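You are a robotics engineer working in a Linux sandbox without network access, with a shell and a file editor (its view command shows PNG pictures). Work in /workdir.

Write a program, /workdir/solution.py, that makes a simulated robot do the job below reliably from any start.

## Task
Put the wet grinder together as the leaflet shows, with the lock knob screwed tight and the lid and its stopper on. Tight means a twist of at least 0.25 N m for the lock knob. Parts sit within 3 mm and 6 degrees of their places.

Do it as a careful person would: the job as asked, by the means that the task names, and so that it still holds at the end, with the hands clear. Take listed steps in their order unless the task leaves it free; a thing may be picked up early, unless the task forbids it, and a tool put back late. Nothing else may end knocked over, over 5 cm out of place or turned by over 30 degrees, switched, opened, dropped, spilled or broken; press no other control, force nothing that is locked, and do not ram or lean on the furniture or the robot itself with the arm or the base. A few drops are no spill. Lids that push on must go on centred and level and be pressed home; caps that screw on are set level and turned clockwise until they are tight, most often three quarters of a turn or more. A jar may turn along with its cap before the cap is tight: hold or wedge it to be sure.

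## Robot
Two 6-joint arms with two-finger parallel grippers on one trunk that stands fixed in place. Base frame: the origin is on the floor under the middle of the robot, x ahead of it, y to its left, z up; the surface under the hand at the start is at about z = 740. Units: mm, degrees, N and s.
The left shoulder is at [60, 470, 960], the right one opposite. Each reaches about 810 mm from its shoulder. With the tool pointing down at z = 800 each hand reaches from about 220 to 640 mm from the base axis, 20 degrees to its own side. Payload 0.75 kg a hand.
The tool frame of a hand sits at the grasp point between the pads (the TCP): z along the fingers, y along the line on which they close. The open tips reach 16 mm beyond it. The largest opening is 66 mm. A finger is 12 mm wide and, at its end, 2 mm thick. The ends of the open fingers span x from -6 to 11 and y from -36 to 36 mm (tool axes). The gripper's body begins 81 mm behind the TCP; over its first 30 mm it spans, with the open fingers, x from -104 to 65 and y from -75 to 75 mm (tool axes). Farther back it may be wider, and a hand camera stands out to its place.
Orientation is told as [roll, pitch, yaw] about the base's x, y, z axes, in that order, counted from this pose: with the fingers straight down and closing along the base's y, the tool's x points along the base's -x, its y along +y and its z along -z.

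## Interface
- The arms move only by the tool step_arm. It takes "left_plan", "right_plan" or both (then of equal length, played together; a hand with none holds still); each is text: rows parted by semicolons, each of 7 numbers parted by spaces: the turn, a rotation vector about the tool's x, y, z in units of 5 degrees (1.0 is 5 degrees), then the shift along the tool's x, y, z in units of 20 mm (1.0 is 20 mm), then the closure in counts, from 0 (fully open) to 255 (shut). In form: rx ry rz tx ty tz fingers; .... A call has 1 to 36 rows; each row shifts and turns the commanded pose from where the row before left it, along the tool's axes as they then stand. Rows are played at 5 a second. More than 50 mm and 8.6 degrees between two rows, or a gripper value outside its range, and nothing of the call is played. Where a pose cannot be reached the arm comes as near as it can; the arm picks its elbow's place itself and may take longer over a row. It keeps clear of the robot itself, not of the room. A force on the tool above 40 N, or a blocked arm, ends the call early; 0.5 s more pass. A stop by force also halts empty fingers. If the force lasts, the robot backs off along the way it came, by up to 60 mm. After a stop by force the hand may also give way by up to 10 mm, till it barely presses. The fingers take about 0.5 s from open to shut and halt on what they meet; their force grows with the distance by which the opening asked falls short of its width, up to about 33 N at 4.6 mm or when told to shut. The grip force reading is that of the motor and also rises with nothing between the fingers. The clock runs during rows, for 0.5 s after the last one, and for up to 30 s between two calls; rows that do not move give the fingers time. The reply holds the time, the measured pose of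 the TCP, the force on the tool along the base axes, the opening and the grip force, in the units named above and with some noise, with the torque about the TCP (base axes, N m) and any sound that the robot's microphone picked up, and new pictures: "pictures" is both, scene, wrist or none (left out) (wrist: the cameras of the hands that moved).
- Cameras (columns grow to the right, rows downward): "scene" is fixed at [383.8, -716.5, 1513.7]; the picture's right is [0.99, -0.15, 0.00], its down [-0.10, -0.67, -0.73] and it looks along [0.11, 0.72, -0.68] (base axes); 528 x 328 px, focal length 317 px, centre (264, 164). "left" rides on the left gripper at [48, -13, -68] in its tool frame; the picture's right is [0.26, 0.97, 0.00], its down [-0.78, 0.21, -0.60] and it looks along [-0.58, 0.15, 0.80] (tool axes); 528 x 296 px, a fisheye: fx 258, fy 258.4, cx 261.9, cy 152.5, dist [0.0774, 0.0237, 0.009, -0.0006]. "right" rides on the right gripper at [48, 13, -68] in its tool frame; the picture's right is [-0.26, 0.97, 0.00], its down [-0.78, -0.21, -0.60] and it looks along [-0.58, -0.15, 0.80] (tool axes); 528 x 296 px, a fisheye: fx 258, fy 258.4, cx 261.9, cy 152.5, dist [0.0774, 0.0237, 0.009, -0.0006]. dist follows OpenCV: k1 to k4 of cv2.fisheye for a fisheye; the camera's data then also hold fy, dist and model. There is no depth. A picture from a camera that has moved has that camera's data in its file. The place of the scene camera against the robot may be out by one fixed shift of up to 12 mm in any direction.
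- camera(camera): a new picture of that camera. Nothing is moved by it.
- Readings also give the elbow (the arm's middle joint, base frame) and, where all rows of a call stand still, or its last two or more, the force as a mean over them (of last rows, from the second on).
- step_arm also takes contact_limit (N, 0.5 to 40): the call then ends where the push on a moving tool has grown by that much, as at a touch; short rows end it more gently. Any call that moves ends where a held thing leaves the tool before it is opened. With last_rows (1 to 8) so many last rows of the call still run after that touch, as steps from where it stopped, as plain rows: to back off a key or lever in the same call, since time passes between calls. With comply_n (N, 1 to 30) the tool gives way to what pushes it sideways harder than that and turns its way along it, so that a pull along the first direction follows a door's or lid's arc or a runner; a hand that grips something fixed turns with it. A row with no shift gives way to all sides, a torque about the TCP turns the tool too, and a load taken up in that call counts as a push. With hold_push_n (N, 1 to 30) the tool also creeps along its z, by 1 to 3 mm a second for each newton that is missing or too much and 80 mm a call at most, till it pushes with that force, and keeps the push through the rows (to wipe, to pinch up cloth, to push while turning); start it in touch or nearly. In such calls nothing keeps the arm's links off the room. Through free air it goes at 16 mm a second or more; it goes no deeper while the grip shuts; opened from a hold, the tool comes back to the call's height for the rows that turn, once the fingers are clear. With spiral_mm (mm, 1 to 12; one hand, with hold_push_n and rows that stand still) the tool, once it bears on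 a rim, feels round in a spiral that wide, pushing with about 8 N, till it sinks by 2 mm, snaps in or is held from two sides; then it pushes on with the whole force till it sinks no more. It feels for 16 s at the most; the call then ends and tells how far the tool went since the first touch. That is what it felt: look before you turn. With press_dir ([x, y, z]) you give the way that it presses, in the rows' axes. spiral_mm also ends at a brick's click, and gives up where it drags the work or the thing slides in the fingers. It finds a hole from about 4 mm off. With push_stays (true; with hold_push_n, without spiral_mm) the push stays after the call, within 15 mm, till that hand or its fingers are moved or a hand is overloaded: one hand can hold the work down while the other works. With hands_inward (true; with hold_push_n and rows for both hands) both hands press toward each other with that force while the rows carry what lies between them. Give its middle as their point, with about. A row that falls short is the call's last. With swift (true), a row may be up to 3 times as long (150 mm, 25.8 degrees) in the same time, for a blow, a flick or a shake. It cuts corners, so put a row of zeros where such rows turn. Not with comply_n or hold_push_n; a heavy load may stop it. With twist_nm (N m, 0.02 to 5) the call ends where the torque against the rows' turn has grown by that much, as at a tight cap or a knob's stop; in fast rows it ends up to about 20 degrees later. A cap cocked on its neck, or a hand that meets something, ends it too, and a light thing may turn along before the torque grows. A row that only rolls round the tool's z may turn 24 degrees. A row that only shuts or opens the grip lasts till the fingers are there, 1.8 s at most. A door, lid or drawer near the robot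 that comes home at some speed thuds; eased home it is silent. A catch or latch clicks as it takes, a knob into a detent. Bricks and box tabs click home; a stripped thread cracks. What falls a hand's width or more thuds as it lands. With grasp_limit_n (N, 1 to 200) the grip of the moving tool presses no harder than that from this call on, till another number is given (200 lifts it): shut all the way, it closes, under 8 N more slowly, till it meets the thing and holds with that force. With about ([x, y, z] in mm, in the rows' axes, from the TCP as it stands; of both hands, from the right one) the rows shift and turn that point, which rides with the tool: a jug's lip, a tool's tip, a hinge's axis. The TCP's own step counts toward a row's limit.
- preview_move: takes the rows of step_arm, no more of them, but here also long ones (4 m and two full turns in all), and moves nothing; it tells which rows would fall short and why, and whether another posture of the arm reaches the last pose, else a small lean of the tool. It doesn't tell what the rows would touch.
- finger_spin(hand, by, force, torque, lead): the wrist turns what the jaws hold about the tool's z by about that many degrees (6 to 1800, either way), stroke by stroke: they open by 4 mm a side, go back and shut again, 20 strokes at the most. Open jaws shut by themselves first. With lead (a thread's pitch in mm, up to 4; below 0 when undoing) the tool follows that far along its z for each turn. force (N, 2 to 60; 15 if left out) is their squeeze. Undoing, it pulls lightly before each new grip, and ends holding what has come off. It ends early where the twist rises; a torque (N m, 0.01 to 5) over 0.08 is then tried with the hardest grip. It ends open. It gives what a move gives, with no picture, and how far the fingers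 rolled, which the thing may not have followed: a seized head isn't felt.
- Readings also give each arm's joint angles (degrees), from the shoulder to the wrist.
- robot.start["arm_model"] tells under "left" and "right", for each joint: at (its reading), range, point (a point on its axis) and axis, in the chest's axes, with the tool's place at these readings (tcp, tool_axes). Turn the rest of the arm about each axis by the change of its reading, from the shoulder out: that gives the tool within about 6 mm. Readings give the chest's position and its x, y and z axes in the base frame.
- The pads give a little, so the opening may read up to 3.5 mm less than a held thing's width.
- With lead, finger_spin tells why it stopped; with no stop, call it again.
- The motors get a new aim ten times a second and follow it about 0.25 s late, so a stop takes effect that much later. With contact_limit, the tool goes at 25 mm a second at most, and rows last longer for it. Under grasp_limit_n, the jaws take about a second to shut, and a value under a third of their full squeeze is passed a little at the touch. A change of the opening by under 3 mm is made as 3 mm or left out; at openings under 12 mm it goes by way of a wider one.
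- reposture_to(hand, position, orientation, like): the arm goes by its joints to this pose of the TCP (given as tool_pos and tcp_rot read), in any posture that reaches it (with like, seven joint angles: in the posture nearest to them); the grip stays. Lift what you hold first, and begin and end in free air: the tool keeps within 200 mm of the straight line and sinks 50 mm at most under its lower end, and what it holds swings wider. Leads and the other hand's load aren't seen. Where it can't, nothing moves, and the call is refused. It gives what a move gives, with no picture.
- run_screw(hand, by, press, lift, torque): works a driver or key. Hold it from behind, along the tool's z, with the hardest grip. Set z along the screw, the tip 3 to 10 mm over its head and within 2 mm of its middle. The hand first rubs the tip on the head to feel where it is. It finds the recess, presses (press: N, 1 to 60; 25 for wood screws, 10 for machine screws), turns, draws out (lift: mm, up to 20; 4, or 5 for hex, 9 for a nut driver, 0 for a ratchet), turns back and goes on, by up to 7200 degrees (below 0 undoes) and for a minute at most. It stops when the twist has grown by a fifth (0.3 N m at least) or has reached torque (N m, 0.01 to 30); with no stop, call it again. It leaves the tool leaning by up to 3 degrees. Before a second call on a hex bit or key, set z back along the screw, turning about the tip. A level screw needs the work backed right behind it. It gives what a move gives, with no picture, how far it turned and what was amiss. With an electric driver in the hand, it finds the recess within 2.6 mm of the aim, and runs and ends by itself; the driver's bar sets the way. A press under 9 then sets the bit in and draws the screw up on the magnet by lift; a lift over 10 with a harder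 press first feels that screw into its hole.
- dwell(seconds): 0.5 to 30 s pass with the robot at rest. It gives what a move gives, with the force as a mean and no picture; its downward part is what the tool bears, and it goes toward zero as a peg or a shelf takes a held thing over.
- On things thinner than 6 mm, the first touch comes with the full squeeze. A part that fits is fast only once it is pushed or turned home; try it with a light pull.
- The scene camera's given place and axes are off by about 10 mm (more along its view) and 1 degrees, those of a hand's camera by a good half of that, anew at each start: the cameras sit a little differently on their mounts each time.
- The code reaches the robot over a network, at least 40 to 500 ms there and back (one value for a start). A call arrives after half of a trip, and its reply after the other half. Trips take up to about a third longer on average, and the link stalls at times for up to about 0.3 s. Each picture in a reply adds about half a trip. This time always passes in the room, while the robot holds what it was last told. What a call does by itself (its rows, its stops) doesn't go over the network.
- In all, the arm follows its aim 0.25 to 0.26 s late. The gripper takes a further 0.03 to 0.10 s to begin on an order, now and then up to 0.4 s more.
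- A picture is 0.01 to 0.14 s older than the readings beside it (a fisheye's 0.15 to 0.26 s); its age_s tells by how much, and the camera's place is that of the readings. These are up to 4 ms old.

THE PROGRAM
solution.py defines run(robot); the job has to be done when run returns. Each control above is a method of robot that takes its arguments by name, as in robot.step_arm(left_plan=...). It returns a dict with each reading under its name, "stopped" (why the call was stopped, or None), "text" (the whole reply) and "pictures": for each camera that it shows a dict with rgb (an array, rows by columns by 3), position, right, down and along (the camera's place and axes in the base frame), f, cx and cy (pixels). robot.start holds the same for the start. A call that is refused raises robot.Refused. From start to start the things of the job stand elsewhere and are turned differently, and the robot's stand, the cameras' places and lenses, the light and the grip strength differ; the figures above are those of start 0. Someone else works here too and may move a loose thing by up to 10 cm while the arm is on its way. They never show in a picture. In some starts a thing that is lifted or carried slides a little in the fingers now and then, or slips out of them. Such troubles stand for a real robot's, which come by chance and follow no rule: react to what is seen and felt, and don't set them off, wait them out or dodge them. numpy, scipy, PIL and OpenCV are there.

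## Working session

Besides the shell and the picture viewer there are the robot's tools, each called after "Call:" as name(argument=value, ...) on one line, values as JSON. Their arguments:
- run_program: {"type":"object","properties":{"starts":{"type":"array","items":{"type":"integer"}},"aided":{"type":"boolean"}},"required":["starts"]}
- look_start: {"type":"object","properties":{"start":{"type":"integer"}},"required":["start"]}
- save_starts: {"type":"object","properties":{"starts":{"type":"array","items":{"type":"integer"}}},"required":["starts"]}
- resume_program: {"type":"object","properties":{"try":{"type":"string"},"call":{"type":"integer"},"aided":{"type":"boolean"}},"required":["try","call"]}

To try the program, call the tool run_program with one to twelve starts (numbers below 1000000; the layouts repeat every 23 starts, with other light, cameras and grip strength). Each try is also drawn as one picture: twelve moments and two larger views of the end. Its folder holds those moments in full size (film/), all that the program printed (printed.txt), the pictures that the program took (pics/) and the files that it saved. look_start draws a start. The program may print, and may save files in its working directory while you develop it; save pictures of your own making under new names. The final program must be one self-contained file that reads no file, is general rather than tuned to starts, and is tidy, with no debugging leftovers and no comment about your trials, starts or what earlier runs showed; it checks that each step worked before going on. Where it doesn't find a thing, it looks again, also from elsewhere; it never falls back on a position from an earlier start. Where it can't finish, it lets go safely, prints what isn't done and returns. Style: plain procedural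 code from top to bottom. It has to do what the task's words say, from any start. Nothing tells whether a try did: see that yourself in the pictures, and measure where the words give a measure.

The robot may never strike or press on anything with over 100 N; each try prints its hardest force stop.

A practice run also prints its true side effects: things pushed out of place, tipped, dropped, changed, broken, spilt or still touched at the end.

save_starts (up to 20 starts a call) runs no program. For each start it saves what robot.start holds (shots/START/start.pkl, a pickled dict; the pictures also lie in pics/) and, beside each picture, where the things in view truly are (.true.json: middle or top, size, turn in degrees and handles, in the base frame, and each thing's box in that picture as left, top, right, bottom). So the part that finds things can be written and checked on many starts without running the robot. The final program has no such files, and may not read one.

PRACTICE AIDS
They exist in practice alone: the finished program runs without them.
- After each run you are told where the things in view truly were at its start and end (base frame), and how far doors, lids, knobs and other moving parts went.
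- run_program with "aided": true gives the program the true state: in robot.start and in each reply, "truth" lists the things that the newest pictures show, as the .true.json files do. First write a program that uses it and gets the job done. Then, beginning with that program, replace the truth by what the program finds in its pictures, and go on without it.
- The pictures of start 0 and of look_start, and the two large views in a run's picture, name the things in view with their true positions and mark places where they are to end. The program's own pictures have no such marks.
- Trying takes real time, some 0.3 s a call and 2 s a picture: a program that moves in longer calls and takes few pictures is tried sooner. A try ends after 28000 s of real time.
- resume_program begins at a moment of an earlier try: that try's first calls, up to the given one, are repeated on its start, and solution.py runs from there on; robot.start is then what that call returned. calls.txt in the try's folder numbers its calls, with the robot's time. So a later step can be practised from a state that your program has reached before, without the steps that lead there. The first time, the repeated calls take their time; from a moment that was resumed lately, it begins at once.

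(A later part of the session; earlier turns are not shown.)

View /workdir/tmp/a.png

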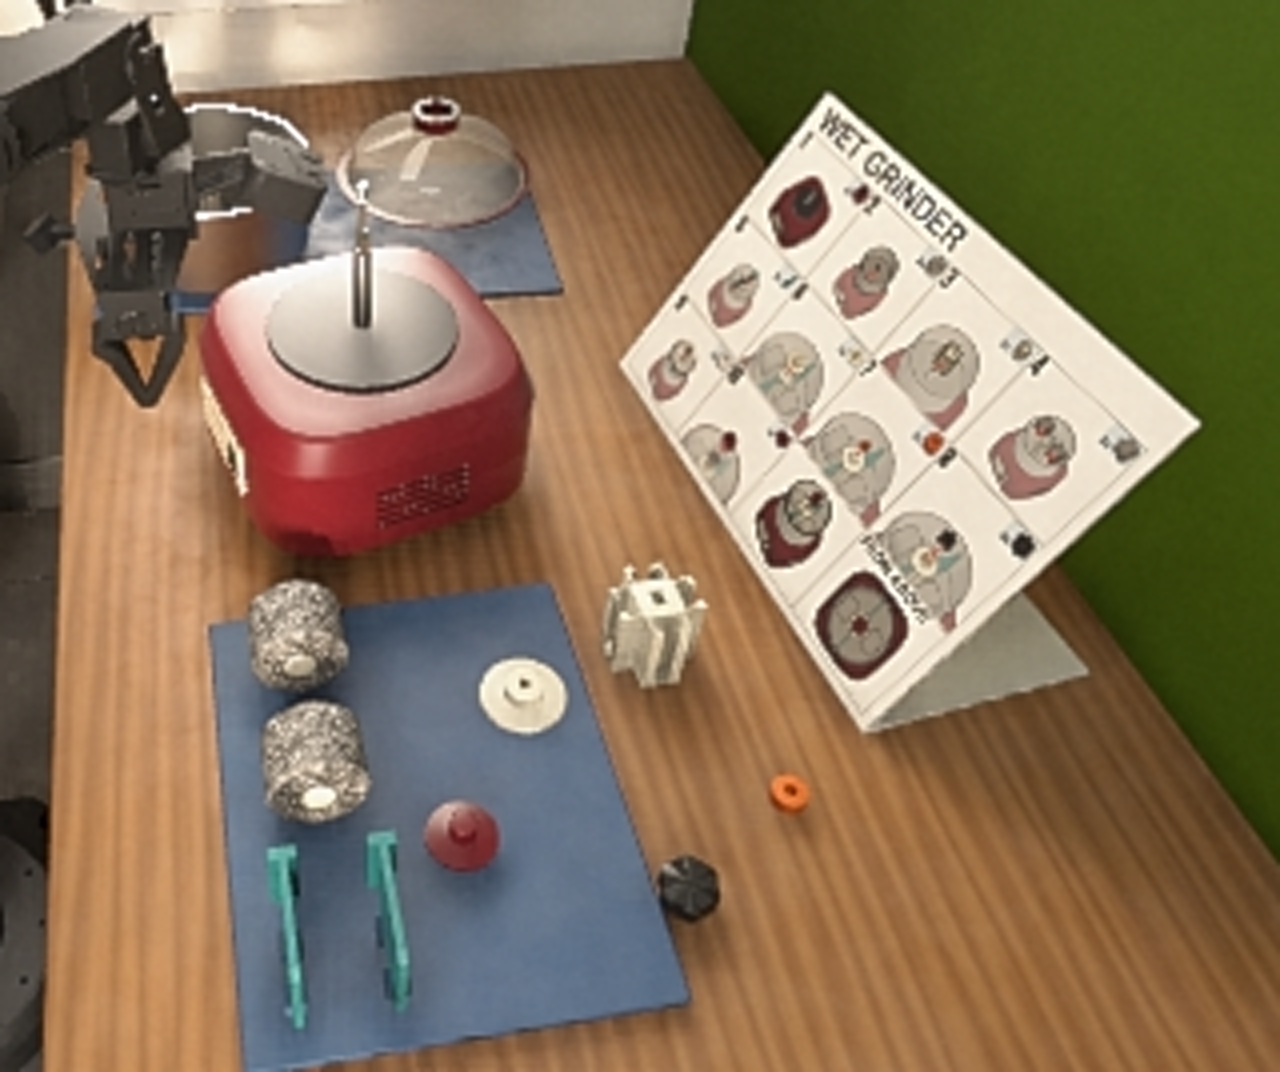

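View /workdir/tmp/b.png

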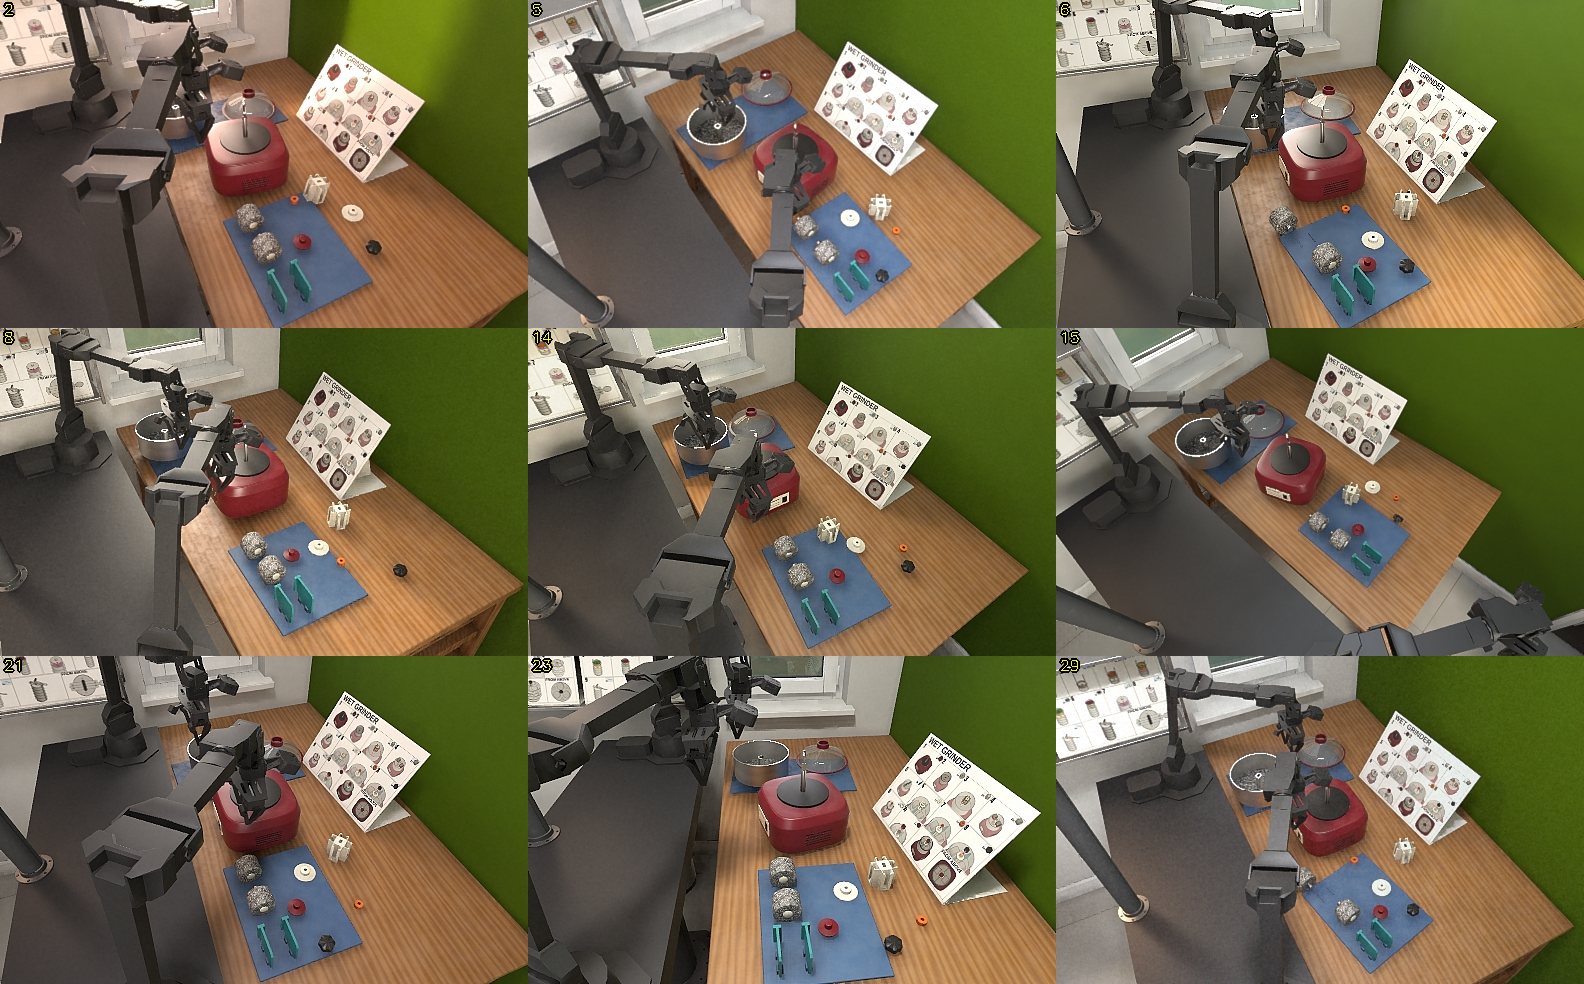

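```bash
cd /workdir; cat > lib0.py <<'EOF'
import numpy as np, cv2, json, pickle
from scipy.spatial.transform import Rotation as Rot
np.set_printoptions(precision=1,suppress=True,linewidth=200)
R0=np.diag([-1.,1.,-1.])
def rpy(r,p,y): return Rot.from_euler('xyz',[r,p,y],degrees=True).as_matrix()@R0
def torpy(R): return Rot.from_matrix(R@R0.T).as_euler('xyz',degrees=True)
class St: pass
S=St()
def init(robot):
    S.robot=robot; S.last=robot.start; S.grip={'left':0,'right':0}; S.log=[]
def pose(h,r=None):
    r=r or S.last
    return np.array(r[h+'_tool_pos'],float),rpy(*r[h+'_tcp_rot'])
def rows(p0,Ra,p1,Rb,g,step=40,astep=8):
    rv=Rot.from_matrix(Ra.T@Rb).as_rotvec()
    n=int(max(1,np.ceil(np.linalg.norm(p1-p0)/step),np.ceil(np.degrees(np.linalg.norm(rv))/astep)))
    out=[];R=Ra
    for i in range(n):
        d=R.T@(p1-p0)/n/20
        out.append(list(np.degrees(rv)/n/5)+list(d)+[g]); R=R@Rot.from_rotvec(rv/n).as_matrix()
    return out
def txt(rs): return '; '.join(' '.join('%.4f'%v for v in r[:6])+' %d'%r[6] for r in rs)
def step(h,rs,**kw):
    r=S.robot.step_arm(**{h+'_plan':txt(rs)},**kw); S.last=r; return r
def move(h,p,R,g=None,step_=40,show=True,**kw):
    if g is not None: S.grip[h]=g
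    p0,Ra=pose(h); p=np.array(p,float)
    rs=rows(p0,Ra,p,R,S.grip[h],step_)
    r=step(h,rs,**kw)
    p1,R1=pose(h)
    if show: print(h,'to',p,torpy(R),'got',p1,torpy(R1),'F',r[h+'_ft_force'],r['stopped'],'J',r[h+'_joint angles'])
    return r
def cam(h):
    r=S.robot.camera(camera=h); return r
EOF
cat > /tmp/main.py <<'EOF'
def run(robot):
    init(robot)
    r=move('right',[400,-250,1100],rpy(0,0,0),pictures='both')
    print(r['text']); print(r.keys())
    r=step('right',[[0]*7]); print(pose('right')[0])
    r=step('right',[[0]*7]); print(pose('right')[0])
    r=step('right',[[0]*7]); print(pose('right')[0])
    r=robot.camera(camera='right'); print(r['text'],r.keys())
    r=move('right',[560,-150,1100],rpy(0,-20,0),pictures='wrist')
    r=move('right',[640,-80,1080],rpy(0,-25,0),pictures='wrist')
    r=move('right',[700,-80,1050],rpy(0,-25,0),pictures='both')
    r=move('left',[600,250,1150],rpy(0,-20,0),pictures='wrist')
    r=move('left',[700,150,1080],rpy(0,-25,0),pictures='both')
    print(r['text'])
EOF
cat lib0.py /tmp/main.py > solution.py
python3 -c "
import json,numpy as np
c=json.load(open('shots/0/pics/000_scene.json'))
for u,v in [(387,243),(325,151),(442,228)]:
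    d=np.array(c['along'])+np.array(c['right'])*(u-c['cx'])/c['f']+np.array(c['down'])*(v-c['cy'])/c['f']
    p=np.array(c['position']); print(p+d*(740-p[2])/d[2])
"
```

```text
[ 805.54354582 -270.02227081  740.        ]
[749.75158915 144.14057711 740.        ]
[ 988.04070076 -246.56252227  740.        ]
```

```bash
cd /workdir; cat > /tmp/main.py <<'EOF'
def run(robot):
    init(robot)
    r=move('right',[400,-250,1100],rpy(0,0,0),pictures='both')
    print(r['text']); print(r.keys())
    r=step('right',[[0]*7]); print(pose('right')[0])
    r=step('right',[[0]*7]); print(pose('right')[0])
    r=step('right',[[0]*7]); print(pose('right')[0])
    r=robot.camera(camera='right'); print(r['text'],r.keys())
    r=move('right',[600,-150,1060],rpy(0,-10,0),pictures='wrist')
    r=move('right',[740,-170,1000],rpy(0,-20,0),pictures='wrist')
    r=move('right',[740,-60,1000],rpy(0,-20,0),pictures='wrist')
    r=move('right',[720,40,1000],rpy(0,-20,0),pictures='wrist')
    r=move('right',[720,40,900],rpy(0,-20,0),pictures='wrist')
    r=move('right',[730,-60,900],rpy(0,-20,0),pictures='wrist')
    r=move('right',[750,-170,900],rpy(0,-20,0),pictures='wrist')
    r=move('right',[600,-250,1000],rpy(0,0,0),pictures='both')
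    print(r['text'])
EOF
cat lib0.py /tmp/main.py > solution.py
```

```text
(no output)
```

Call:
run_program(starts=[0], aided=true)

```text
start 0: the program ran to its end; ended at 12 s after 13 calls; force stops 0; side effects: none; picture: runs/004_start0/film.png
truly, at the start (base frame, mm): grinder base middle [500.0, 86.0, 875.0], turned -76.0 degrees; grinder drum middle [390.0, 421.0, 795.0], turned 86.0 degrees; roller holder middle [680.0, -166.0, 771.0], turned 92.0 degrees; stone roller middle [419.0, -137.0, 782.0], turned -90.0 degrees; batter wiper middle [390.0, -368.0, 785.0], turned -90.0 degrees; stone roller middle [419.0, -242.0, 782.0], turned -90.0 degrees; batter wiper middle [450.0, -368.0, 785.0], turned -90.0 degrees; pressure plate middle [576.0, -198.0, 756.0], turned 180.0 degrees; buffer ring middle [736.0, -302.0, 746.0], turned -155.0 degrees; grinder lid middle [645.0, 496.0, 792.0], turned 73.0 degrees; lid stopper middle [508.0, -305.0, 763.0], turned 90.0 degrees; lock knob middle [643.0, -360.0, 752.0], turned 77.0 degrees; draining board middle [490.0, -260.0, 751.0], turned -90.0 degrees
truly, at the end (base frame, mm): grinder base middle [500.0, 86.0, 875.0], turned -76.0 degrees; grinder drum middle [390.0, 421.0, 795.0], turned 86.0 degrees; roller holder middle [680.0, -166.0, 771.0], turned 92.0 degrees; stone roller middle [419.0, -137.0, 782.0], turned -90.0 degrees; batter wiper middle [390.0, -368.0, 785.0], turned -90.0 degrees; stone roller middle [419.0, -242.0, 782.0], turned -90.0 degrees; batter wiper middle [450.0, -368.0, 785.0], turned -90.0 degrees; pressure plate middle [576.0, -198.0, 756.0], turned 180.0 degrees; buffer ring middle [736.0, -302.0, 746.0], turned -155.0 degrees; grinder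 lid middle [645.0, 496.0, 792.0], turned 73.0 degrees; lid stopper middle [508.0, -305.0, 763.0], turned 90.0 degrees; lock knob middle [643.0, -360.0, 752.0], turned 77.0 degrees; draining board middle [490.0, -260.0, 751.0], turned -90.0 degrees; wet grinder leaflet middle [879.0, -41.0, 873.0], turned -83.0 degrees
ht_tcp_rot', 'right_ft_force', 'right_wrist_torque', 'right_opening', 'right_grip_force', 'right_joint angles', 'right_elbow', "right joints allow a turn about the tool's z of", 'chest position', 'chest axes', 'truth', 'pictures'])
[ 399.5 -248.7 1092.6]
[ 399.7 -248.7 1092.6]
[ 399.8 -248.7 1092.9]
taken dict_keys(['stopped', 'text', 'taken', 'truth', 'pictures'])
right to [ 600. -150. 1060.] [  0. -10.   0.] got [ 512.  -193.5 1085.8] [ 0.8 -5.8  0.3] F [-4.6, -2.0, -0.8] None J [32.3, 44.9, 0.0, 14.2, -2.6, 115.6, 30.7]
right to [ 740. -170. 1000.] [  0. -20.   0.] got [ 516.2 -193.4 1080.6] [ 0.8 -5.9  0.2] F [2.5, 2.3, 0.8] None J [32.2, 45.3, 0.0, 14.5, -2.7, 114.7, 30.6]
right to [ 740.  -60. 1000.] [  0. -20.   0.] got [ 518.2 -192.2 1072.1] [ 0.4 -5.4  0.3] F [1.7, 2.2, -1.7] None J [32.1, 45.0, 0.0, 17.1, -2.7, 113.2, 30.6]
right to [ 720.   40. 1000.] [  0. -20.   0.] got [ 517.7 -192.6 1076.5] [ 0.7 -5.9  0.3] F [-3.5, -1.8, -2.3] None J [32.1, 45.0, 0.0, 16.1, -2.7, 113.6, 30.6]
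right to [720.  40. 900.] [  0. -20.   0.] got [ 518.3 -192.3 1079.4] [ 1.  -6.3  0.2] F [-4.3, -3.2, -0.2] None J [32.1, 45.5, 0.0, 14.4, -2.7, 114.1, 30.6]
right to [730. -60. 900.] [  0. -20.   0.] got [ 523.8 -190.9 1072.6] [ 0.7 -6.8 -0.1] F [-2.5, -1.5, 1.0] None J [32.1, 47.2, 0.0, 12.6, -3.2, 114.1, 30.6]
right to [ 750. -170.  900.] [  0. -20.   0.] got [ 530.4 -188.2 1064.9] [ 0.8 -7.6 -0.1] F [-2.2, -1.6, 1.3] None J [32.1, 48.0, 0.0, 12.7, -3.6, 112.4, 30.6]
right to [ 600. -250. 1000.] [0. 0. 0.] got [ 538.1 -195.6 1053.7] [ 0.6 -6.7 -0. ] F [-4.7, -2.9, -1.1] None J [30.9, 47.7, 0.0, 15.8, -3.0, 110.5, 29.6]
t: 11.8
left_tool_pos: [300.8, 188.1, 1109.0]
left_tcp_rot: [0.8, 0.7, 0.0]
left_ft_force: [1.2, -2.1, 1.4]
left_wrist_torque: [0.07, 0.02, 0.02]
left_opening: 66.0
left_grip_force: 0.0
left_joint angles: [49.5, 3.8, 0.0, 76.0, 0.1, 101.3, 49.4]
left_elbow: [111.0, 409.9, 1255.1]
right_tool_pos: [538.1, -195.6, 1053.7]
right_tcp_rot: [0.6, -6.7, 0.0]
right_ft_force: [-4.7, -2.9, -1.1]
right_wrist_torque: [0.03, -0.11, -0.09]
right_opening: 66.0
right_grip_force: 0.0
right_joint angles: [30.9, 47.7, 0.0, 15.8, -3.0, 110.5, 29.6]
right_elbow: [284.9, -336.0, 1118.1]
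right hand out of reach, approached as far as the arm can: row 1 (row 1: the arm is stretched; short by 26.0 mm and 2.0 degrees)
right joints allow a turn about the tool's z of: [140.0, -200.0]
chest position: [0.1, 0.1, 960.0]
chest axes: [[1.0, 0.0, 0.0], [0.0, 1.0, 0.0], [0.0, 0.0, 1.0]]
```

```bash
cd /workdir; ls runs/004_start0 runs/004_start0/pics; head -c 2500 runs/004_start0/printed.txt; cat runs/004_start0/calls.txt | cut -c1-200
```

```text
runs/004_start0:
calls.txt
film
film.png
pics
printed.txt
solution.py

runs/004_start0/pics:
000_left.json
000_left.png
000_right.json
000_right.png
000_scene.json
000_scene.png
001_right.json
001_right.png
001_scene.json
001_scene.png
005_right.json
005_right.png
006_right.json
006_right.png
007_right.json
007_right.png
009_right.json
009_right.png
010_right.json
010_right.png
011_right.json
011_right.png
012_right.json
012_right.png
013_right.json
013_right.png
014_right.json
014_right.png
014_scene.json
014_scene.png
right to [ 400. -250. 1100.] [0. 0. 0.] got [ 399.6 -248.7 1092.2] [-0.5  1.2 -0.2] F [-0.1, 1.1, -3.8] None J [32.9, 10.6, 0.0, 70.3, 0.3, 100.4, 33.1]
t: 1.6
left_tool_pos: [300.9, 188.0, 1109.2]
left_tcp_rot: [0.8, 0.7, 0.0]
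left_ft_force: [0.2, -1.3, 0.9]
left_wrist_torque: [0.13, 0.0, -0.01]
left_opening: 66.0
left_grip_force: 0.0
left_joint angles: [49.5, 3.8, 0.0, 75.9, 0.0, 101.3, 49.4]
left_elbow: [112.0, 410.1, 1255.1]
right_tool_pos: [399.6, -248.7, 1092.2]
right_tcp_rot: [-0.5, 1.2, -0.2]
right_ft_force: [-0.1, 1.1, -3.8]
right_wrist_torque: [0.02, -0.11, -0.05]
right_opening: 66.0
right_grip_force: 0.2
right_joint angles: [32.9, 10.6, 0.0, 70.3, 0.3, 100.4, 33.1]
right_elbow: [154.9, -408.2, 1244.0]
right joints allow a turn about the tool's z of: [140.0, -200.0]
chest position: [0.1, 0.1, 960.0]
chest axes: [[1.0, 0.0, 0.0], [0.0, 1.0, 0.0], [0.0, 0.0, 1.0]]
dict_keys(['stopped', 'text', 't', 'left_tool_pos', 'left_tcp_rot', 'left_ft_force', 'left_wrist_torque', 'left_opening', 'left_grip_force', 'left_joint angles', 'left_elbow', 'right_tool_pos', 'right_tcp_rot', 'right_ft_force', 'right_wrist_torque', 'right_opening', 'right_grip_force', 'right_joint angles', 'right_elbow', "right joints allow a turn about the tool's z of", 'chest position', 'chest axes', 'truth', 'pictures'])
[ 399.5 -248.7 1092.6]
[ 399.7 -248.7 1092.6]
[ 399.8 -248.7 1092.9]
taken dict_keys(['stopped', 'text', 'taken', 'truth', 'pictures'])
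right to [ 600. -150. 1060.] [  0. -10.   0.] got [ 512.  -193.5 1085.8] [ 0.8 -5.8  0.3] F [-4.6, -2.0, -0.8] None J [32.3, 44.9, 0.0, 14.2, -2.6, 115.6, 30.7]
right to [ 740. -170. 1000.] [  0. -20.   0.] got [ 516.2 -193.4 1080.6] [ 0.8 -5.9  0.2] F [2.5, 2.3, 0.8] None J [32.2, 45.3, 0.0, 14.5, -2.7, 114.7, 30.6]
right to [ 740.  -60. 1000.] [  0. -20.   0.] got [ 518.2 -192.2 1072.1] [ 0.4 -5.4  0.3] F [1.7, 2.2, -1.7] None J [32.1, 45.0, 0.0, 17.1, -2.7, 113.2, 30.6]
right to [ 720.   40. 1000.] [  0. -20.   0.] got [ 517.7 -192.6 1076.5] [ 0.7 -5.9  0.3] F [-3.5, -1.8, -2.3] None J [32.1, 45.0, 0.0, 16.1, -2.7, 113.6, 30.6]
right to [720.  40. 900.] [  0. -20.   0.] got [ 518.3 -192.3 1079.4] [ 1.  -6.3  0.2] F [-4.3, -3.2, -0.2] None J [32.1, 45.5, 0.0, 14.4, -2.7, 114.1, 30.6]
right to [730. -60. 900.] [  0. -20.   0.] got [ 523.8 -190.9 1072.6] [ 0.7 -6.8 -0.1] F [-2.5, -1.5, 1.0] None J [32.1, 47.2, 0.0, 12.6, -3.2, 114.1, 30.6]
right to [ 750. -170.  900.] [  0. -20.   0.] got [ 530.4 -188.2 1064.9] [ 0.8 -7.6 -0.1] F [-21 1.6 s step_arm
2 2.5 s step_arm
3 3.3 s step_arm
4 4.1 s step_arm
5 4.2 s camera
6 5.7 s step_arm
7 6.8 s step_arm
8 7.6 s step_arm
9 8.4 s step_arm
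10 9.3 s step_arm
11 10.2 s step_arm
12 11.0 s step_arm
13 11.8 s step_arm
```

View /workdir/runs/004_start0/film.png

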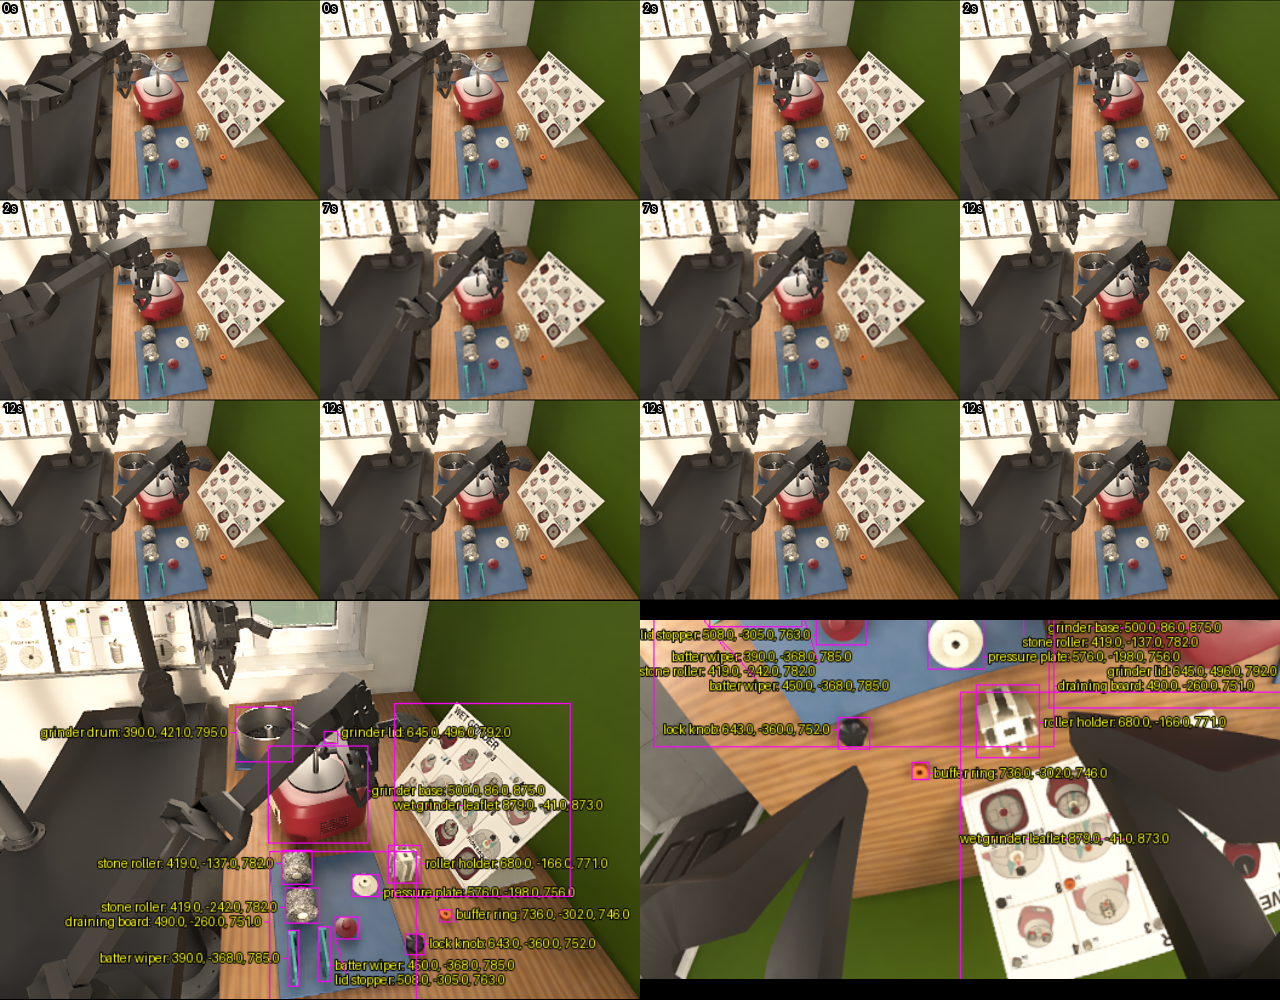

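```bash
cd /workdir; cat > /tmp/k.py <<'EOF'
import pickle,numpy as np
from scipy.spatial.transform import Rotation as Rot
np.set_printoptions(precision=3,suppress=True,linewidth=200)
def fk(m,q):
    P=[np.array(p,float) for p in m['point']]; A=[np.array(a,float) for a in m['axis']]
    tcp=np.array(m['tcp'],float); T=np.array(m['tool_axes']).T
    for i in range(7):
        if np.linalg.norm(A[i])<.5: continue
        R=Rot.from_rotvec(A[i]/np.linalg.norm(A[i])*np.radians(q[i]-m['at'][i])).as_matrix()
        for j in range(i+1,7): P[j]=P[i]+R@(P[j]-P[i]); A[j]=R@A[j]
        tcp=P[i]+R@(tcp-P[i]); T=R@T
    return P,A,tcp,T
for s in (0,1,15):
    d=pickle.load(open(f'shots/{s}/start.pkl','rb'))
    for h in ('left','right'):
        m=d['arm_model'][h]
        P,A,tcp,T=fk(m,[0]*7)
        print(s,h,d['chest position'],d['chest axes']);print(np.array(P).T);print(np.array(A).T);print(tcp,T.ravel())
for s in range(32):
    d=pickle.load(open(f'shots/{s}/start.pkl','rb'))
    print(s,d['left_tool_pos'],d['left_tcp_rot'],d['right_tool_pos'],d['right_tcp_rot'],d['chest position'],d['arm_model']['left']['point'][1],d['pictures']['scene']['position'])
EOF
python3 /tmp/k.py
```

```text
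0 left [0.1, 0.1, 960.0] [[1.0, 0.0, 0.0], [0.0, 1.0, 0.0], [0.0, 0.0, 1.0]]
[[ 60.     60.     60.    119.583 119.569 119.611 119.581]
 [470.    470.    470.    469.996 469.982 469.976 469.967]
 [-48.      0.      0.    300.036 500.005 599.98  704.702]]
[[ 0. -0.  0. -0. -0.  0.  0.]
 [ 0.  1.  0.  1.  0.  1.  0.]
 [-1.  0.  0.  0. -1.  0. -1.]]
[119.494 469.991 799.721] [ 1.     0.001 -0.001 -0.001  1.    -0.     0.001  0.     1.   ]
0 right [0.1, 0.1, 960.0] [[1.0, 0.0, 0.0], [0.0, 1.0, 0.0], [0.0, 0.0, 1.0]]
[[  60.      60.      60.     119.613  119.591  119.579  119.645]
 [-470.    -470.    -470.    -469.969 -469.997 -470.041 -469.994]
 [ -48.1      0.       0.     299.99   499.998  599.962  704.787]]
[[ 0.  0.  0.  0.  0.  0.  0.]
 [ 0.  1.  0.  1. -0.  1. -0.]
 [ 1.  0.  0.  0.  1.  0.  1.]]
[ 119.557 -469.975  799.707] [ 1.    -0.001 -0.001  0.001  1.    -0.     0.001 -0.     1.   ]
1 left [0.0, -0.0, 960.0] [[1.0, 0.0004, 0.0], [-0.0004, 1.0, 0.0], [0.0, 0.0, 1.0]]
[[ 60.     60.     60.    119.511 119.485 119.477 119.488]
 [470.    470.    470.    469.988 469.952 470.043 470.049]
 [-48.      0.      0.    300.015 500.023 600.053 704.772]]
[[ 0. -0.  0. -0.  0.  0.  0.]
 [ 0.  1.  0.  1.  0.  1.  0.]
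 [-1.  0.  0. -0. -1.  0. -1.]]
[119.403 470.003 799.787] [ 1.     0.001 -0.001 -0.001  1.    -0.     0.001  0.     1.   ]
1 right [0.0, -0.0, 960.0] [[1.0, 0.0004, 0.0], [-0.0004, 1.0, 0.0], [0.0, 0.0, 1.0]]
[[  60.      60.      60.     119.503  119.541  119.51   119.547]
 [-470.    -470.    -470.    -470.008 -469.958 -470.003 -470.057]
 [ -48.1      0.       0.     300.013  500.076  600.106  704.831]]
[[ 0.  0.  0.  0.  0. -0.  0.]
 [ 0.  1.  0.  1. -0.  1. -0.]
 [ 1.  0.  0.  0.  1.  0.  1.]]
[ 119.502 -470.048  799.852] [ 1.    -0.001 -0.001  0.001  1.    -0.     0.001  0.     1.   ]
15 left [-0.1, -0.1, 959.9] [[1.0, 0.0, 0.0], [0.0, 1.0, 0.0], [0.0, 0.0, 1.0]]
[[ 60.     60.     60.    119.545 119.5   119.52  119.515]
 [470.    470.    470.    470.004 469.958 470.039 469.961]
 [-48.      0.      0.    299.958 499.913 599.94  704.658]]
[[ 0.  0.  0.  0.  0.  0.  0.]
 [ 0.  1.  0.  1.  0.  1. -0.]
 [-1.  0.  0. -0. -1.  0. -1.]]
[119.406 470.008 799.673] [ 1.     0.001 -0.001 -0.001  1.     0.     0.001 -0.     1.   ]
15 right [-0.1, -0.1, 959.9] [[1.0, 0.0, 0.0], [0.0, 1.0, 0.0], [0.0, 0.0, 1.0]]
[[  60.      60.      60.     119.623  119.676  119.598  119.64 ]
 [-470.    -470.    -470.    -469.997 -469.982 -470.056 -470.003]
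 [ -48.1      0.       0.     299.973  499.903  599.918  704.656]]
[[ 0.  0.  0.  0.  0.  0.  0.]
 [ 0.  1.  0.  1. -0.  1.  0.]
 [ 1.  0.  0. -0.  1. -0.  1.]]
[ 119.559 -469.998  799.687] [ 1.    -0.001 -0.001  0.001  1.     0.     0.001 -0.     1.   ]
0 [300.7, 188.3, 1109.2] [0.9, 0.7, 0.0] [340.4, -90.3, 1011.8] [-1.0, 0.7, 0.2] [0.1, 0.1, 960.0] [60.0, 470.0, 0.0] [ 383.8 -716.5 1513.7]
1 [308.3, 174.3, 1118.8] [0.8, 0.7, -0.1] [369.3, -194.3, 1013.4] [-0.8, 0.9, 0.4] [0.0, -0.0, 960.0] [60.0, 470.0, 0.0] [ 259.3 -574.9 1642.5]
2 [319.8, 150.3, 1035.9] [0.8, 0.8, -0.1] [273.8, -92.8, 1082.3] [-1.0, 0.6, 0.3] [0.0, 0.2, 959.9] [60.0, 470.0, 0.0] [ 147.4 -668.5 1520.4]
3 [324.5, 141.0, 1011.9] [1.0, 0.8, -0.1] [278.7, -74.0, 1045.9] [-1.1, 0.6, 0.2] [0.1, -0.1, 960.1] [60.0, 470.0, 0.0] [  79.6 -410.6 1718.3]
4 [425.1, 256.1, 1012.5] [0.6, 1.0, -0.2] [338.9, -96.1, 1011.4] [-1.1, 0.7, 0.2] [0.0, 0.1, 959.9] [60.0, 470.0, 0.0] [  34.6 -475.9 1680.7]
5 [337.7, 247.0, 1053.8] [0.7, 0.9, -0.1] [337.7, -101.1, 1011.0] [-1.0, 0.8, 0.3] [0.1, 0.3, 959.9] [60.0, 470.0, 0.0] [  18.7 -576.5 1977.3]
6 [319.0, 154.3, 1057.9] [0.9, 0.8, -0.2] [276.9, -80.9, 1066.1] [-1.1, 0.6, 0.4] [0.2, 0.1, 959.9] [60.0, 470.0, 0.0] [  90.7 -951.7 1705.2]
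7 [309.6, 173.4, 1102.9] [0.9, 0.7, -0.1] [267.0, -112.5, 1060.5] [-1.0, 0.6, 0.3] [0.1, 0.1, 960.1] [60.0, 470.0, 0.0] [ 218.  -710.3 1475.1]
8 [320.8, 148.7, 1013.4] [1.0, 0.7, -0.2] [341.5, -86.5, 1012.2] [-1.2, 0.7, 0.4] [0.0, -0.3, 960.2] [60.0, 470.0, 0.0] [  -6.2 -955.  1743.9]
9 [271.7, 101.1, 1059.9] [1.2, 0.7, -0.2] [262.4, -122.0, 1083.3] [-0.9, 0.5, 0.2] [-0.0, 0.1, 960.1] [60.0, 470.0, 0.0] [ -223.6 -1114.9  2040.8]
10 [326.3, 137.7, 1047.0] [0.9, 0.7, -0.1] [342.4, -697.6, 1032.0] [0.9, 1.2, -0.1] [0.0, -0.1, 960.0] [60.0, 470.0, 0.0] [ 279.9 -739.1 1785. ]
11 [320.2, 151.1, 1012.4] [0.9, 0.7, -0.1] [272.9, -96.4, 1078.6] [-1.0, 0.6, 0.3] [0.0, -0.1, 960.0] [60.0, 470.0, 0.0] [ 208.8 -685.  1507.3]
12 [328.8, 128.8, 1012.5] [0.9, 0.7, -0.3] [315.2, -159.0, 1078.6] [-0.8, 0.8, 0.2] [-0.1, 0.1, 960.1] [60.0, 470.0, 0.0] [ 113.  -799.  1874.8]
13 [369.3, 195.6, 1012.7] [0.8, 0.9, -0.2] [341.3, -87.0, 1041.8] [-1.1, 0.8, 0.4] [-0.0, -0.1, 960.0] [60.0, 470.0, 0.0] [ 232.2 -536.9 1632.7]
14 [320.9, 149.6, 1043.0] [1.1, 0.8, -0.1] [326.9, -132.1, 1013.0] [-1.0, 0.8, 0.3] [0.2, -0.1, 960.0] [60.0, 470.0, 0.0] [ 145.6 -609.8 1618.2]
15 [354.9, 220.4, 1013.4] [0.6, 0.8, -0.1] [355.9, -679.3, 1034.9] [0.8, 1.2, -0.1] [-0.1, -0.1, 959.9] [60.0, 470.0, 0.0] [  -3.7 -485.  1861.1]
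16 [262.5, 123.0, 1090.0] [1.1, 0.7, -0.2] [310.8, -169.5, 1064.0] [-0.8, 0.7, 0.1] [0.0, 0.1, 960.0] [60.0, 470.0, 0.0] [ 315.  -608.  1638.5]
17 [367.2, 199.0, 1012.6] [0.8, 0.9, -0.1] [279.7, -68.3, 1056.1] [-1.1, 0.7, 0.4] [0.2, -0.1, 960.2] [60.0, 470.0, 0.0] [ 293.2 -496.1 1665.1]
18 [315.7, 160.5, 1037.7] [1.0, 0.8, -0.1] [318.9, -152.5, 1035.5] [-0.9, 0.7, 0.2] [-0.1, 0.1, 959.9] [60.0, 470.0, 0.0] [ 350.6 -600.6 1619.4]
19 [314.3, 163.0, 1041.4] [1.0, 0.8, -0.1] [324.7, -138.3, 1052.6] [-0.9, 0.8, 0.3] [-0.2, -0.1, 959.9] [60.0, 470.0, 0.0] [ -124.5 -1283.   1846.9]
20 [331.7, 123.1, 1011.7] [1.1, 0.8, -0.1] [266.9, -111.7, 1088.1] [-0.9, 0.6, 0.2] [0.0, -0.1, 959.8] [60.0, 470.0, 0.0] [ 142.9 -495.9 1678.4]
21 [267.9, 110.8, 1071.4] [1.2, 0.7, -0.2] [322.0, -145.3, 1013.5] [-0.9, 0.7, 0.2] [-0.1, -0.1, 960.1] [60.0, 470.0, 0.0] [ 164.7 -655.6 1545. ]
22 [334.8, 113.0, 1037.3] [1.0, 0.8, -0.2] [330.6, -712.7, 1069.9] [1.0, 1.3, -0.1] [-0.0, -0.2, 959.8] [60.0, 470.0, 0.0] [  56.3  327.1 1824.4]
23 [324.0, 142.9, 1052.3] [1.0, 0.8, -0.1] [262.6, -121.5, 1075.5] [-1.0, 0.6, 0.2] [0.0, -0.0, 960.1] [60.0, 470.0, 0.0] [ 380.4 -767.8 1428.5]
24 [326.2, 137.0, 1013.6] [0.9, 0.7, -0.1] [322.3, -144.3, 1013.4] [-0.9, 0.7, 0.3] [-0.2, 0.1, 960.1] [60.0, 470.0, 0.0] [ -105.  -1227.2  1919.4]
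25 [329.3, 127.0, 1013.3] [1.0, 0.7, -0.2] [332.5, -117.4, 1036.5] [-0.9, 0.7, 0.2] [0.1, 0.2, 959.9] [60.0, 470.0, 0.0] [ 110.  -767.7 1926.9]
26 [309.4, 172.6, 1072.2] [1.0, 0.8, 0.0] [340.0, -91.8, 1010.9] [-1.0, 0.7, 0.4] [0.1, -0.1, 960.0] [60.0, 470.0, 0.0] [  196.8 -1002.4  1685.8]
27 [357.2, 216.8, 1065.8] [0.8, 1.0, -0.2] [274.8, -89.5, 1075.0] [-1.0, 0.5, 0.3] [-0.1, -0.0, 960.2] [60.0, 470.0, 0.0] [ 157.8 -578.9 1655.5]
28 [292.7, 200.4, 1133.4] [0.9, 0.6, -0.2] [343.6, -76.9, 1010.9] [-1.0, 0.8, 0.2] [0.0, -0.1, 960.0] [60.0, 470.0, 0.0] [ 155.  -456.6 1661.6]
29 [421.3, 268.6, 1012.2] [0.6, 1.1, -0.1] [279.4, -73.2, 1079.5] [-1.0, 0.6, 0.5] [-0.0, -0.0, 960.1] [60.0, 470.0, 0.0] [  43.2 -744.3 1914.2]
30 [318.9, 154.2, 1012.8] [1.0, 0.8, -0.1] [339.3, -95.9, 1038.2] [-1.0, 0.8, 0.3] [-0.1, 0.2, 960.0] [60.0, 470.0, 0.0] [    3.5 -1105.2  2122.4]
31 [328.9, 130.2, 1033.7] [1.0, 0.7, -0.2] [341.3, -699.4, 1048.2] [0.9, 1.3, -0.2] [0.2, -0.1, 960.0] [60.0, 470.0, 0.0] [  10.5 -572.2 1841.5]
```

```bash
cd /workdir; cat >> lib0.py <<'EOF'
SH={'left':np.array([60.,470,960]),'right':np.array([60.,-470,960])}
SG={'left':-1.,'right':1.}
UA=np.hypot(59.5,300.); UOFF=np.degrees(np.arctan2(59.5,300.)); FA=300.; HAND=199.7
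def Rz(a): a=np.radians(a); c,s=np.cos(a),np.sin(a); return np.array([[c,-s,0],[s,c,0],[0,0,1.]])
def Ry(a): a=np.radians(a); c,s=np.cos(a),np.sin(a); return np.array([[c,0,s],[0,1.,0],[-s,0,c]])
def Rx(a): a=np.radians(a); c,s=np.cos(a),np.sin(a); return np.array([[1.,0,0],[0,c,-s],[0,s,c]])
def fk(h,q):
    s=SG[h]; A=Rz(s*q[0])@Ry(q[1]); e=SH[h]+A@[59.5,0,300.]
    B=A@Ry(q[3]); w=e+B@[0,0,FA]; R=B@Rz(s*q[4])@Ry(q[5])@Rz(s*q[6])
    return w+R[:,2]*HAND,R,e,w
LIM=np.array([[-175,175],[-104,70],[0,0],[2,178],[-175,175],[-105,126],[-175,175.]])
def ik(h,p,R,flip=False):
    s=SG[h]; w=np.array(p)-R[:,2]*HAND-SH[h]; d=np.linalg.norm(w)
    if d>=UA+FA: return None
    q1=np.degrees(np.arctan2(w[1],w[0])); r=np.hypot(w[0],w[1])
    bend=np.degrees(np.arccos((d*d-UA*UA-FA*FA)/(2*UA*FA)))
    a=np.degrees(np.arctan2(r,w[2]))-np.degrees(np.arctan2(FA*np.sin(np.radians(bend)),UA+FA*np.cos(np.radians(bend))))
    q2=a-UOFF; q4=bend+UOFF
    M=(Rz(q1)@Ry(q2+q4)).T@R
    q6=np.degrees(np.arccos(np.clip(M[2,2],-1,1))); q5=np.degrees(np.arctan2(M[1,2],M[0,2])); q7=np.degrees(np.arctan2(M[2,1],-M[2,0]))
    if flip: q6=-q6; q5+=180; q7+=180
    wr=lambda x:(x+180)%360-180
    return np.array([s*q1,q2,0,q4,wr(s*q5),q6,wr(s*q7)])
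def ok(q,m=0): return q is not None and all((q>=LIM[:,0]+m*(LIM[:,1]>0))&(q<=LIM[:,1]-m*(LIM[:,1]>0)))
def tool(az,tilt,spin=0):
    "tool leaning `tilt` from straight down toward azimuth az; spin about own z (0: camera toward the shoulder/below)"
    return Rz(az)@Ry(-tilt)@R0@Rz(spin)
def azim(h,p): return np.degrees(np.arctan2(p[1]-SH[h][1],p[0]-SH[h][0]))
EOF
cat > /tmp/k.py <<'EOF'
import sys; sys.path.insert(0,'/workdir')
from lib0 import *
print(fk('right',[30.9,47.7,0,15.8,-3,110.5,29.6])[0], ik('right',[538.1,-195.6,1053.7],rpy(.6,-6.7,0)))
print(ik('left',[300.7,188.3,1109.2],rpy(.9,.7,0)))
B=[(500,86),(518,92),(457,79),(503,125),(532,123),(526,119),(475,92),(495,105),(531,126),(488,110),(479,102),(494,72),(486,53),(472,78),(480,130),(514,138),(497,77),(534,142),(496,92),(494,112),(521,85),(407,53),(504,87)]
for b in B:
    s=f'{b} '
    for h in ('left','right'):
        s+=f' {h} d={np.hypot(*(np.array(b)-SH[h][:2])):.0f} mintilt'
        for z in (900,950,1000,1040,1080):
            p=np.array([*b,z],float)
            t=next((t for t in range(0,91) if (q:=ik(h,p,tool(azim(h,p),t))) is not None and q[3]>25 and ok(q) or 0),None)
            if t is None: t=next((t for t in range(0,91) if (q:=ik(h,p,tool(azim(h,p),t))) is not None and q[3]>25),None)
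            s+=f' {t}'
    print(s)
EOF
python3 /tmp/k.py
```

```text
[ 538.  -195.3 1053.4] [ 30.9  47.3   0.   16.5  -3.1 110.1  29.7]
[ 49.5   3.8   0.   75.9  -0.1 101.4  49.5]
(500, 86)  left d=584 mintilt 0 4 10 15 20 right d=709 mintilt 36 39 44 48 53
(518, 92)  left d=594 mintilt 3 7 12 17 23 right d=725 mintilt 41 44 49 53 58
(457, 79)  left d=557 mintilt 0 0 2 7 13 right d=678 mintilt 27 30 35 39 44
(503, 125)  left d=561 mintilt 0 0 3 9 15 right d=742 mintilt 47 50 54 59 64
(532, 123)  left d=586 mintilt 1 5 10 15 21 right d=758 mintilt 53 56 60 65 70
(526, 119)  left d=583 mintilt 0 4 9 14 20 right d=751 mintilt 51 54 58 62 67
(475, 92)  left d=561 mintilt 0 0 3 9 14 right d=699 mintilt 33 36 41 45 50
(495, 105)  left d=568 mintilt 0 0 5 10 16 right d=721 mintilt 40 43 47 52 57
(531, 126)  left d=583 mintilt 0 4 9 14 20 right d=760 mintilt 54 57 61 66 71
(488, 110)  left d=559 mintilt 0 0 3 8 14 right d=721 mintilt 40 43 47 52 57
(479, 102)  left d=558 mintilt 0 0 2 8 14 right d=709 mintilt 36 39 44 48 53
(494, 72)  left d=589 mintilt 2 6 11 16 21 right d=694 mintilt 32 35 39 44 49
(486, 53)  left d=596 mintilt 4 8 13 18 23 right d=675 mintilt 26 29 34 38 43
(472, 78)  left d=569 mintilt 0 0 5 10 16 right d=686 mintilt 29 32 37 41 46
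(480, 130)  left d=540 mintilt 0 0 0 3 9 right d=732 mintilt 44 47 51 55 60
(514, 138)  left d=562 mintilt 0 0 4 9 15 right d=759 mintilt 54 57 61 65 70
(497, 77)  left d=588 mintilt 1 5 11 16 21 right d=700 mintilt 33 37 41 45 50
(534, 142)  left d=576 mintilt 0 2 7 13 18 right d=774 mintilt 61 64 68 72 78
(496, 92)  left d=577 mintilt 0 2 8 13 18 right d=711 mintilt 37 40 44 49 54
(494, 112)  left d=563 mintilt 0 0 4 9 15 right d=726 mintilt 42 45 49 53 58
(521, 85)  left d=601 mintilt 5 9 14 19 24 right d=721 mintilt 40 43 48 52 57
(407, 53)  left d=542 mintilt 0 0 0 3 10 right d=628 mintilt 13 16 21 26 31
(504, 87)  left d=586 mintilt 1 5 10 15 21 right d=712 mintilt 37 40 45 49 54
```

```bash
cd /workdir; cat >> lib0.py <<'EOF'
CAMP={'left':np.array([48,-13,-68.]),'right':np.array([48,13,-68.])}
CAMA={'left':np.array([-.578,.15,.802]),'right':np.array([-.578,-.15,.802])}
def joints(h): return np.array(S.last[h+'_joint angles'],float)
def jmove(h,q1,g=None,show=True,**kw):
    if g is not None: S.grip[h]=g
    q0=joints(h); p,R=pose(h); rs=[]
    n=int(max(1,np.ceil(np.abs(q1-q0).max()/5),np.ceil(np.linalg.norm(fk(h,q1)[0]-p)/35)))
    for i in range(1,n+1):
        p1,R1=fk(h,q0+(q1-q0)*i/n)[:2]
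        rs+=rows(p,R,p1,R1,S.grip[h],45,8); p,R=p1,R1
    while len(rs)>36: step(h,rs[:30]); rs=rs[30:]
    r=step(h,rs,**kw)
    if show: print(h,'jmove',q1,'got',joints(h),pose(h)[0]-p,'F',r[h+'_ft_force'],r['stopped'])
    return r
def goto(h,p,R,**kw):
    q=ik(h,p,R)
    if not ok(q): print('unreachable',h,p,q); return
    return jmove(h,q,**kw)
EOF
cat > /tmp/k.py <<'EOF'
import sys; sys.path.insert(0,'/workdir')
from lib0 import *
for h,p,az,t,s in [('right',[700,-230,1000],10,70,170),('right',[740,-180,950],15,75,170),('right',[720,-80,960],15,75,170),('right',[700,-180,900],15,60,0),('right',[720,-180,880],15,45,0),('right',[690,-80,900],15,50,0),('left',[720,120,950],-10,50,0),('left',[720,50,950],-10,55,0)]:
    print(h,p,ik(h,p,tool(az,t,s)))
EOF
python3 /tmp/k.py
```

```text
right [700, -230, 1000] [ 24.5  34.6   0.   75.9 -89.5  13.6 -95.4]
right [740, -180, 950] [  25.9   50.     0.    60.6 -116.5   11.8  -70.2]
right [720, -80, 960] [  35.7   58.9    0.    41.1  -74.    20.8 -111.5]
right [700, -180, 900] [ 27.4  46.7   0.   67.5 -59.4  12.5  65.1]
right [720, -180, 880] [ 25.8  57.8   0.   41.4 -12.8  37.   18. ]
right [690, -80, 900] [ 36.   64.4   0.   27.1 -23.8  43.   31.7]
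left [720, 120, 950] None
left [720, 50, 950] None
```

```bash
cd /workdir; cat > /tmp/main.py <<'EOF'
def at(h,az,r,z,t,s=0,**kw):
    p=SH[h]+[r*np.cos(np.radians(az)),r*np.sin(np.radians(az)),z-960]
    return goto(h,p,tool(az,t,s),pictures='wrist',**kw)
def run(robot):
    init(robot)
    at('right',25,550,1050,30)
    at('right',24,740,1020,65)
    at('right',24,770,960,70)
    at('right',24,740,900,50)
    at('right',31,740,900,50)
    at('right',31,770,960,70)
    at('right',31,770,1020,75)
    at('right',24,600,1020,40)
    at('left',-20,550,1080,30)
    at('left',-26,760,1060,75)
    at('left',-28,780,1000,78)
    at('left',-28,770,940,65)
    at('left',-33,780,940,72)
    at('left',-33,780,1000,78)
EOF
cat lib0.py /tmp/main.py > solution.py
```

```text
(no output)
```

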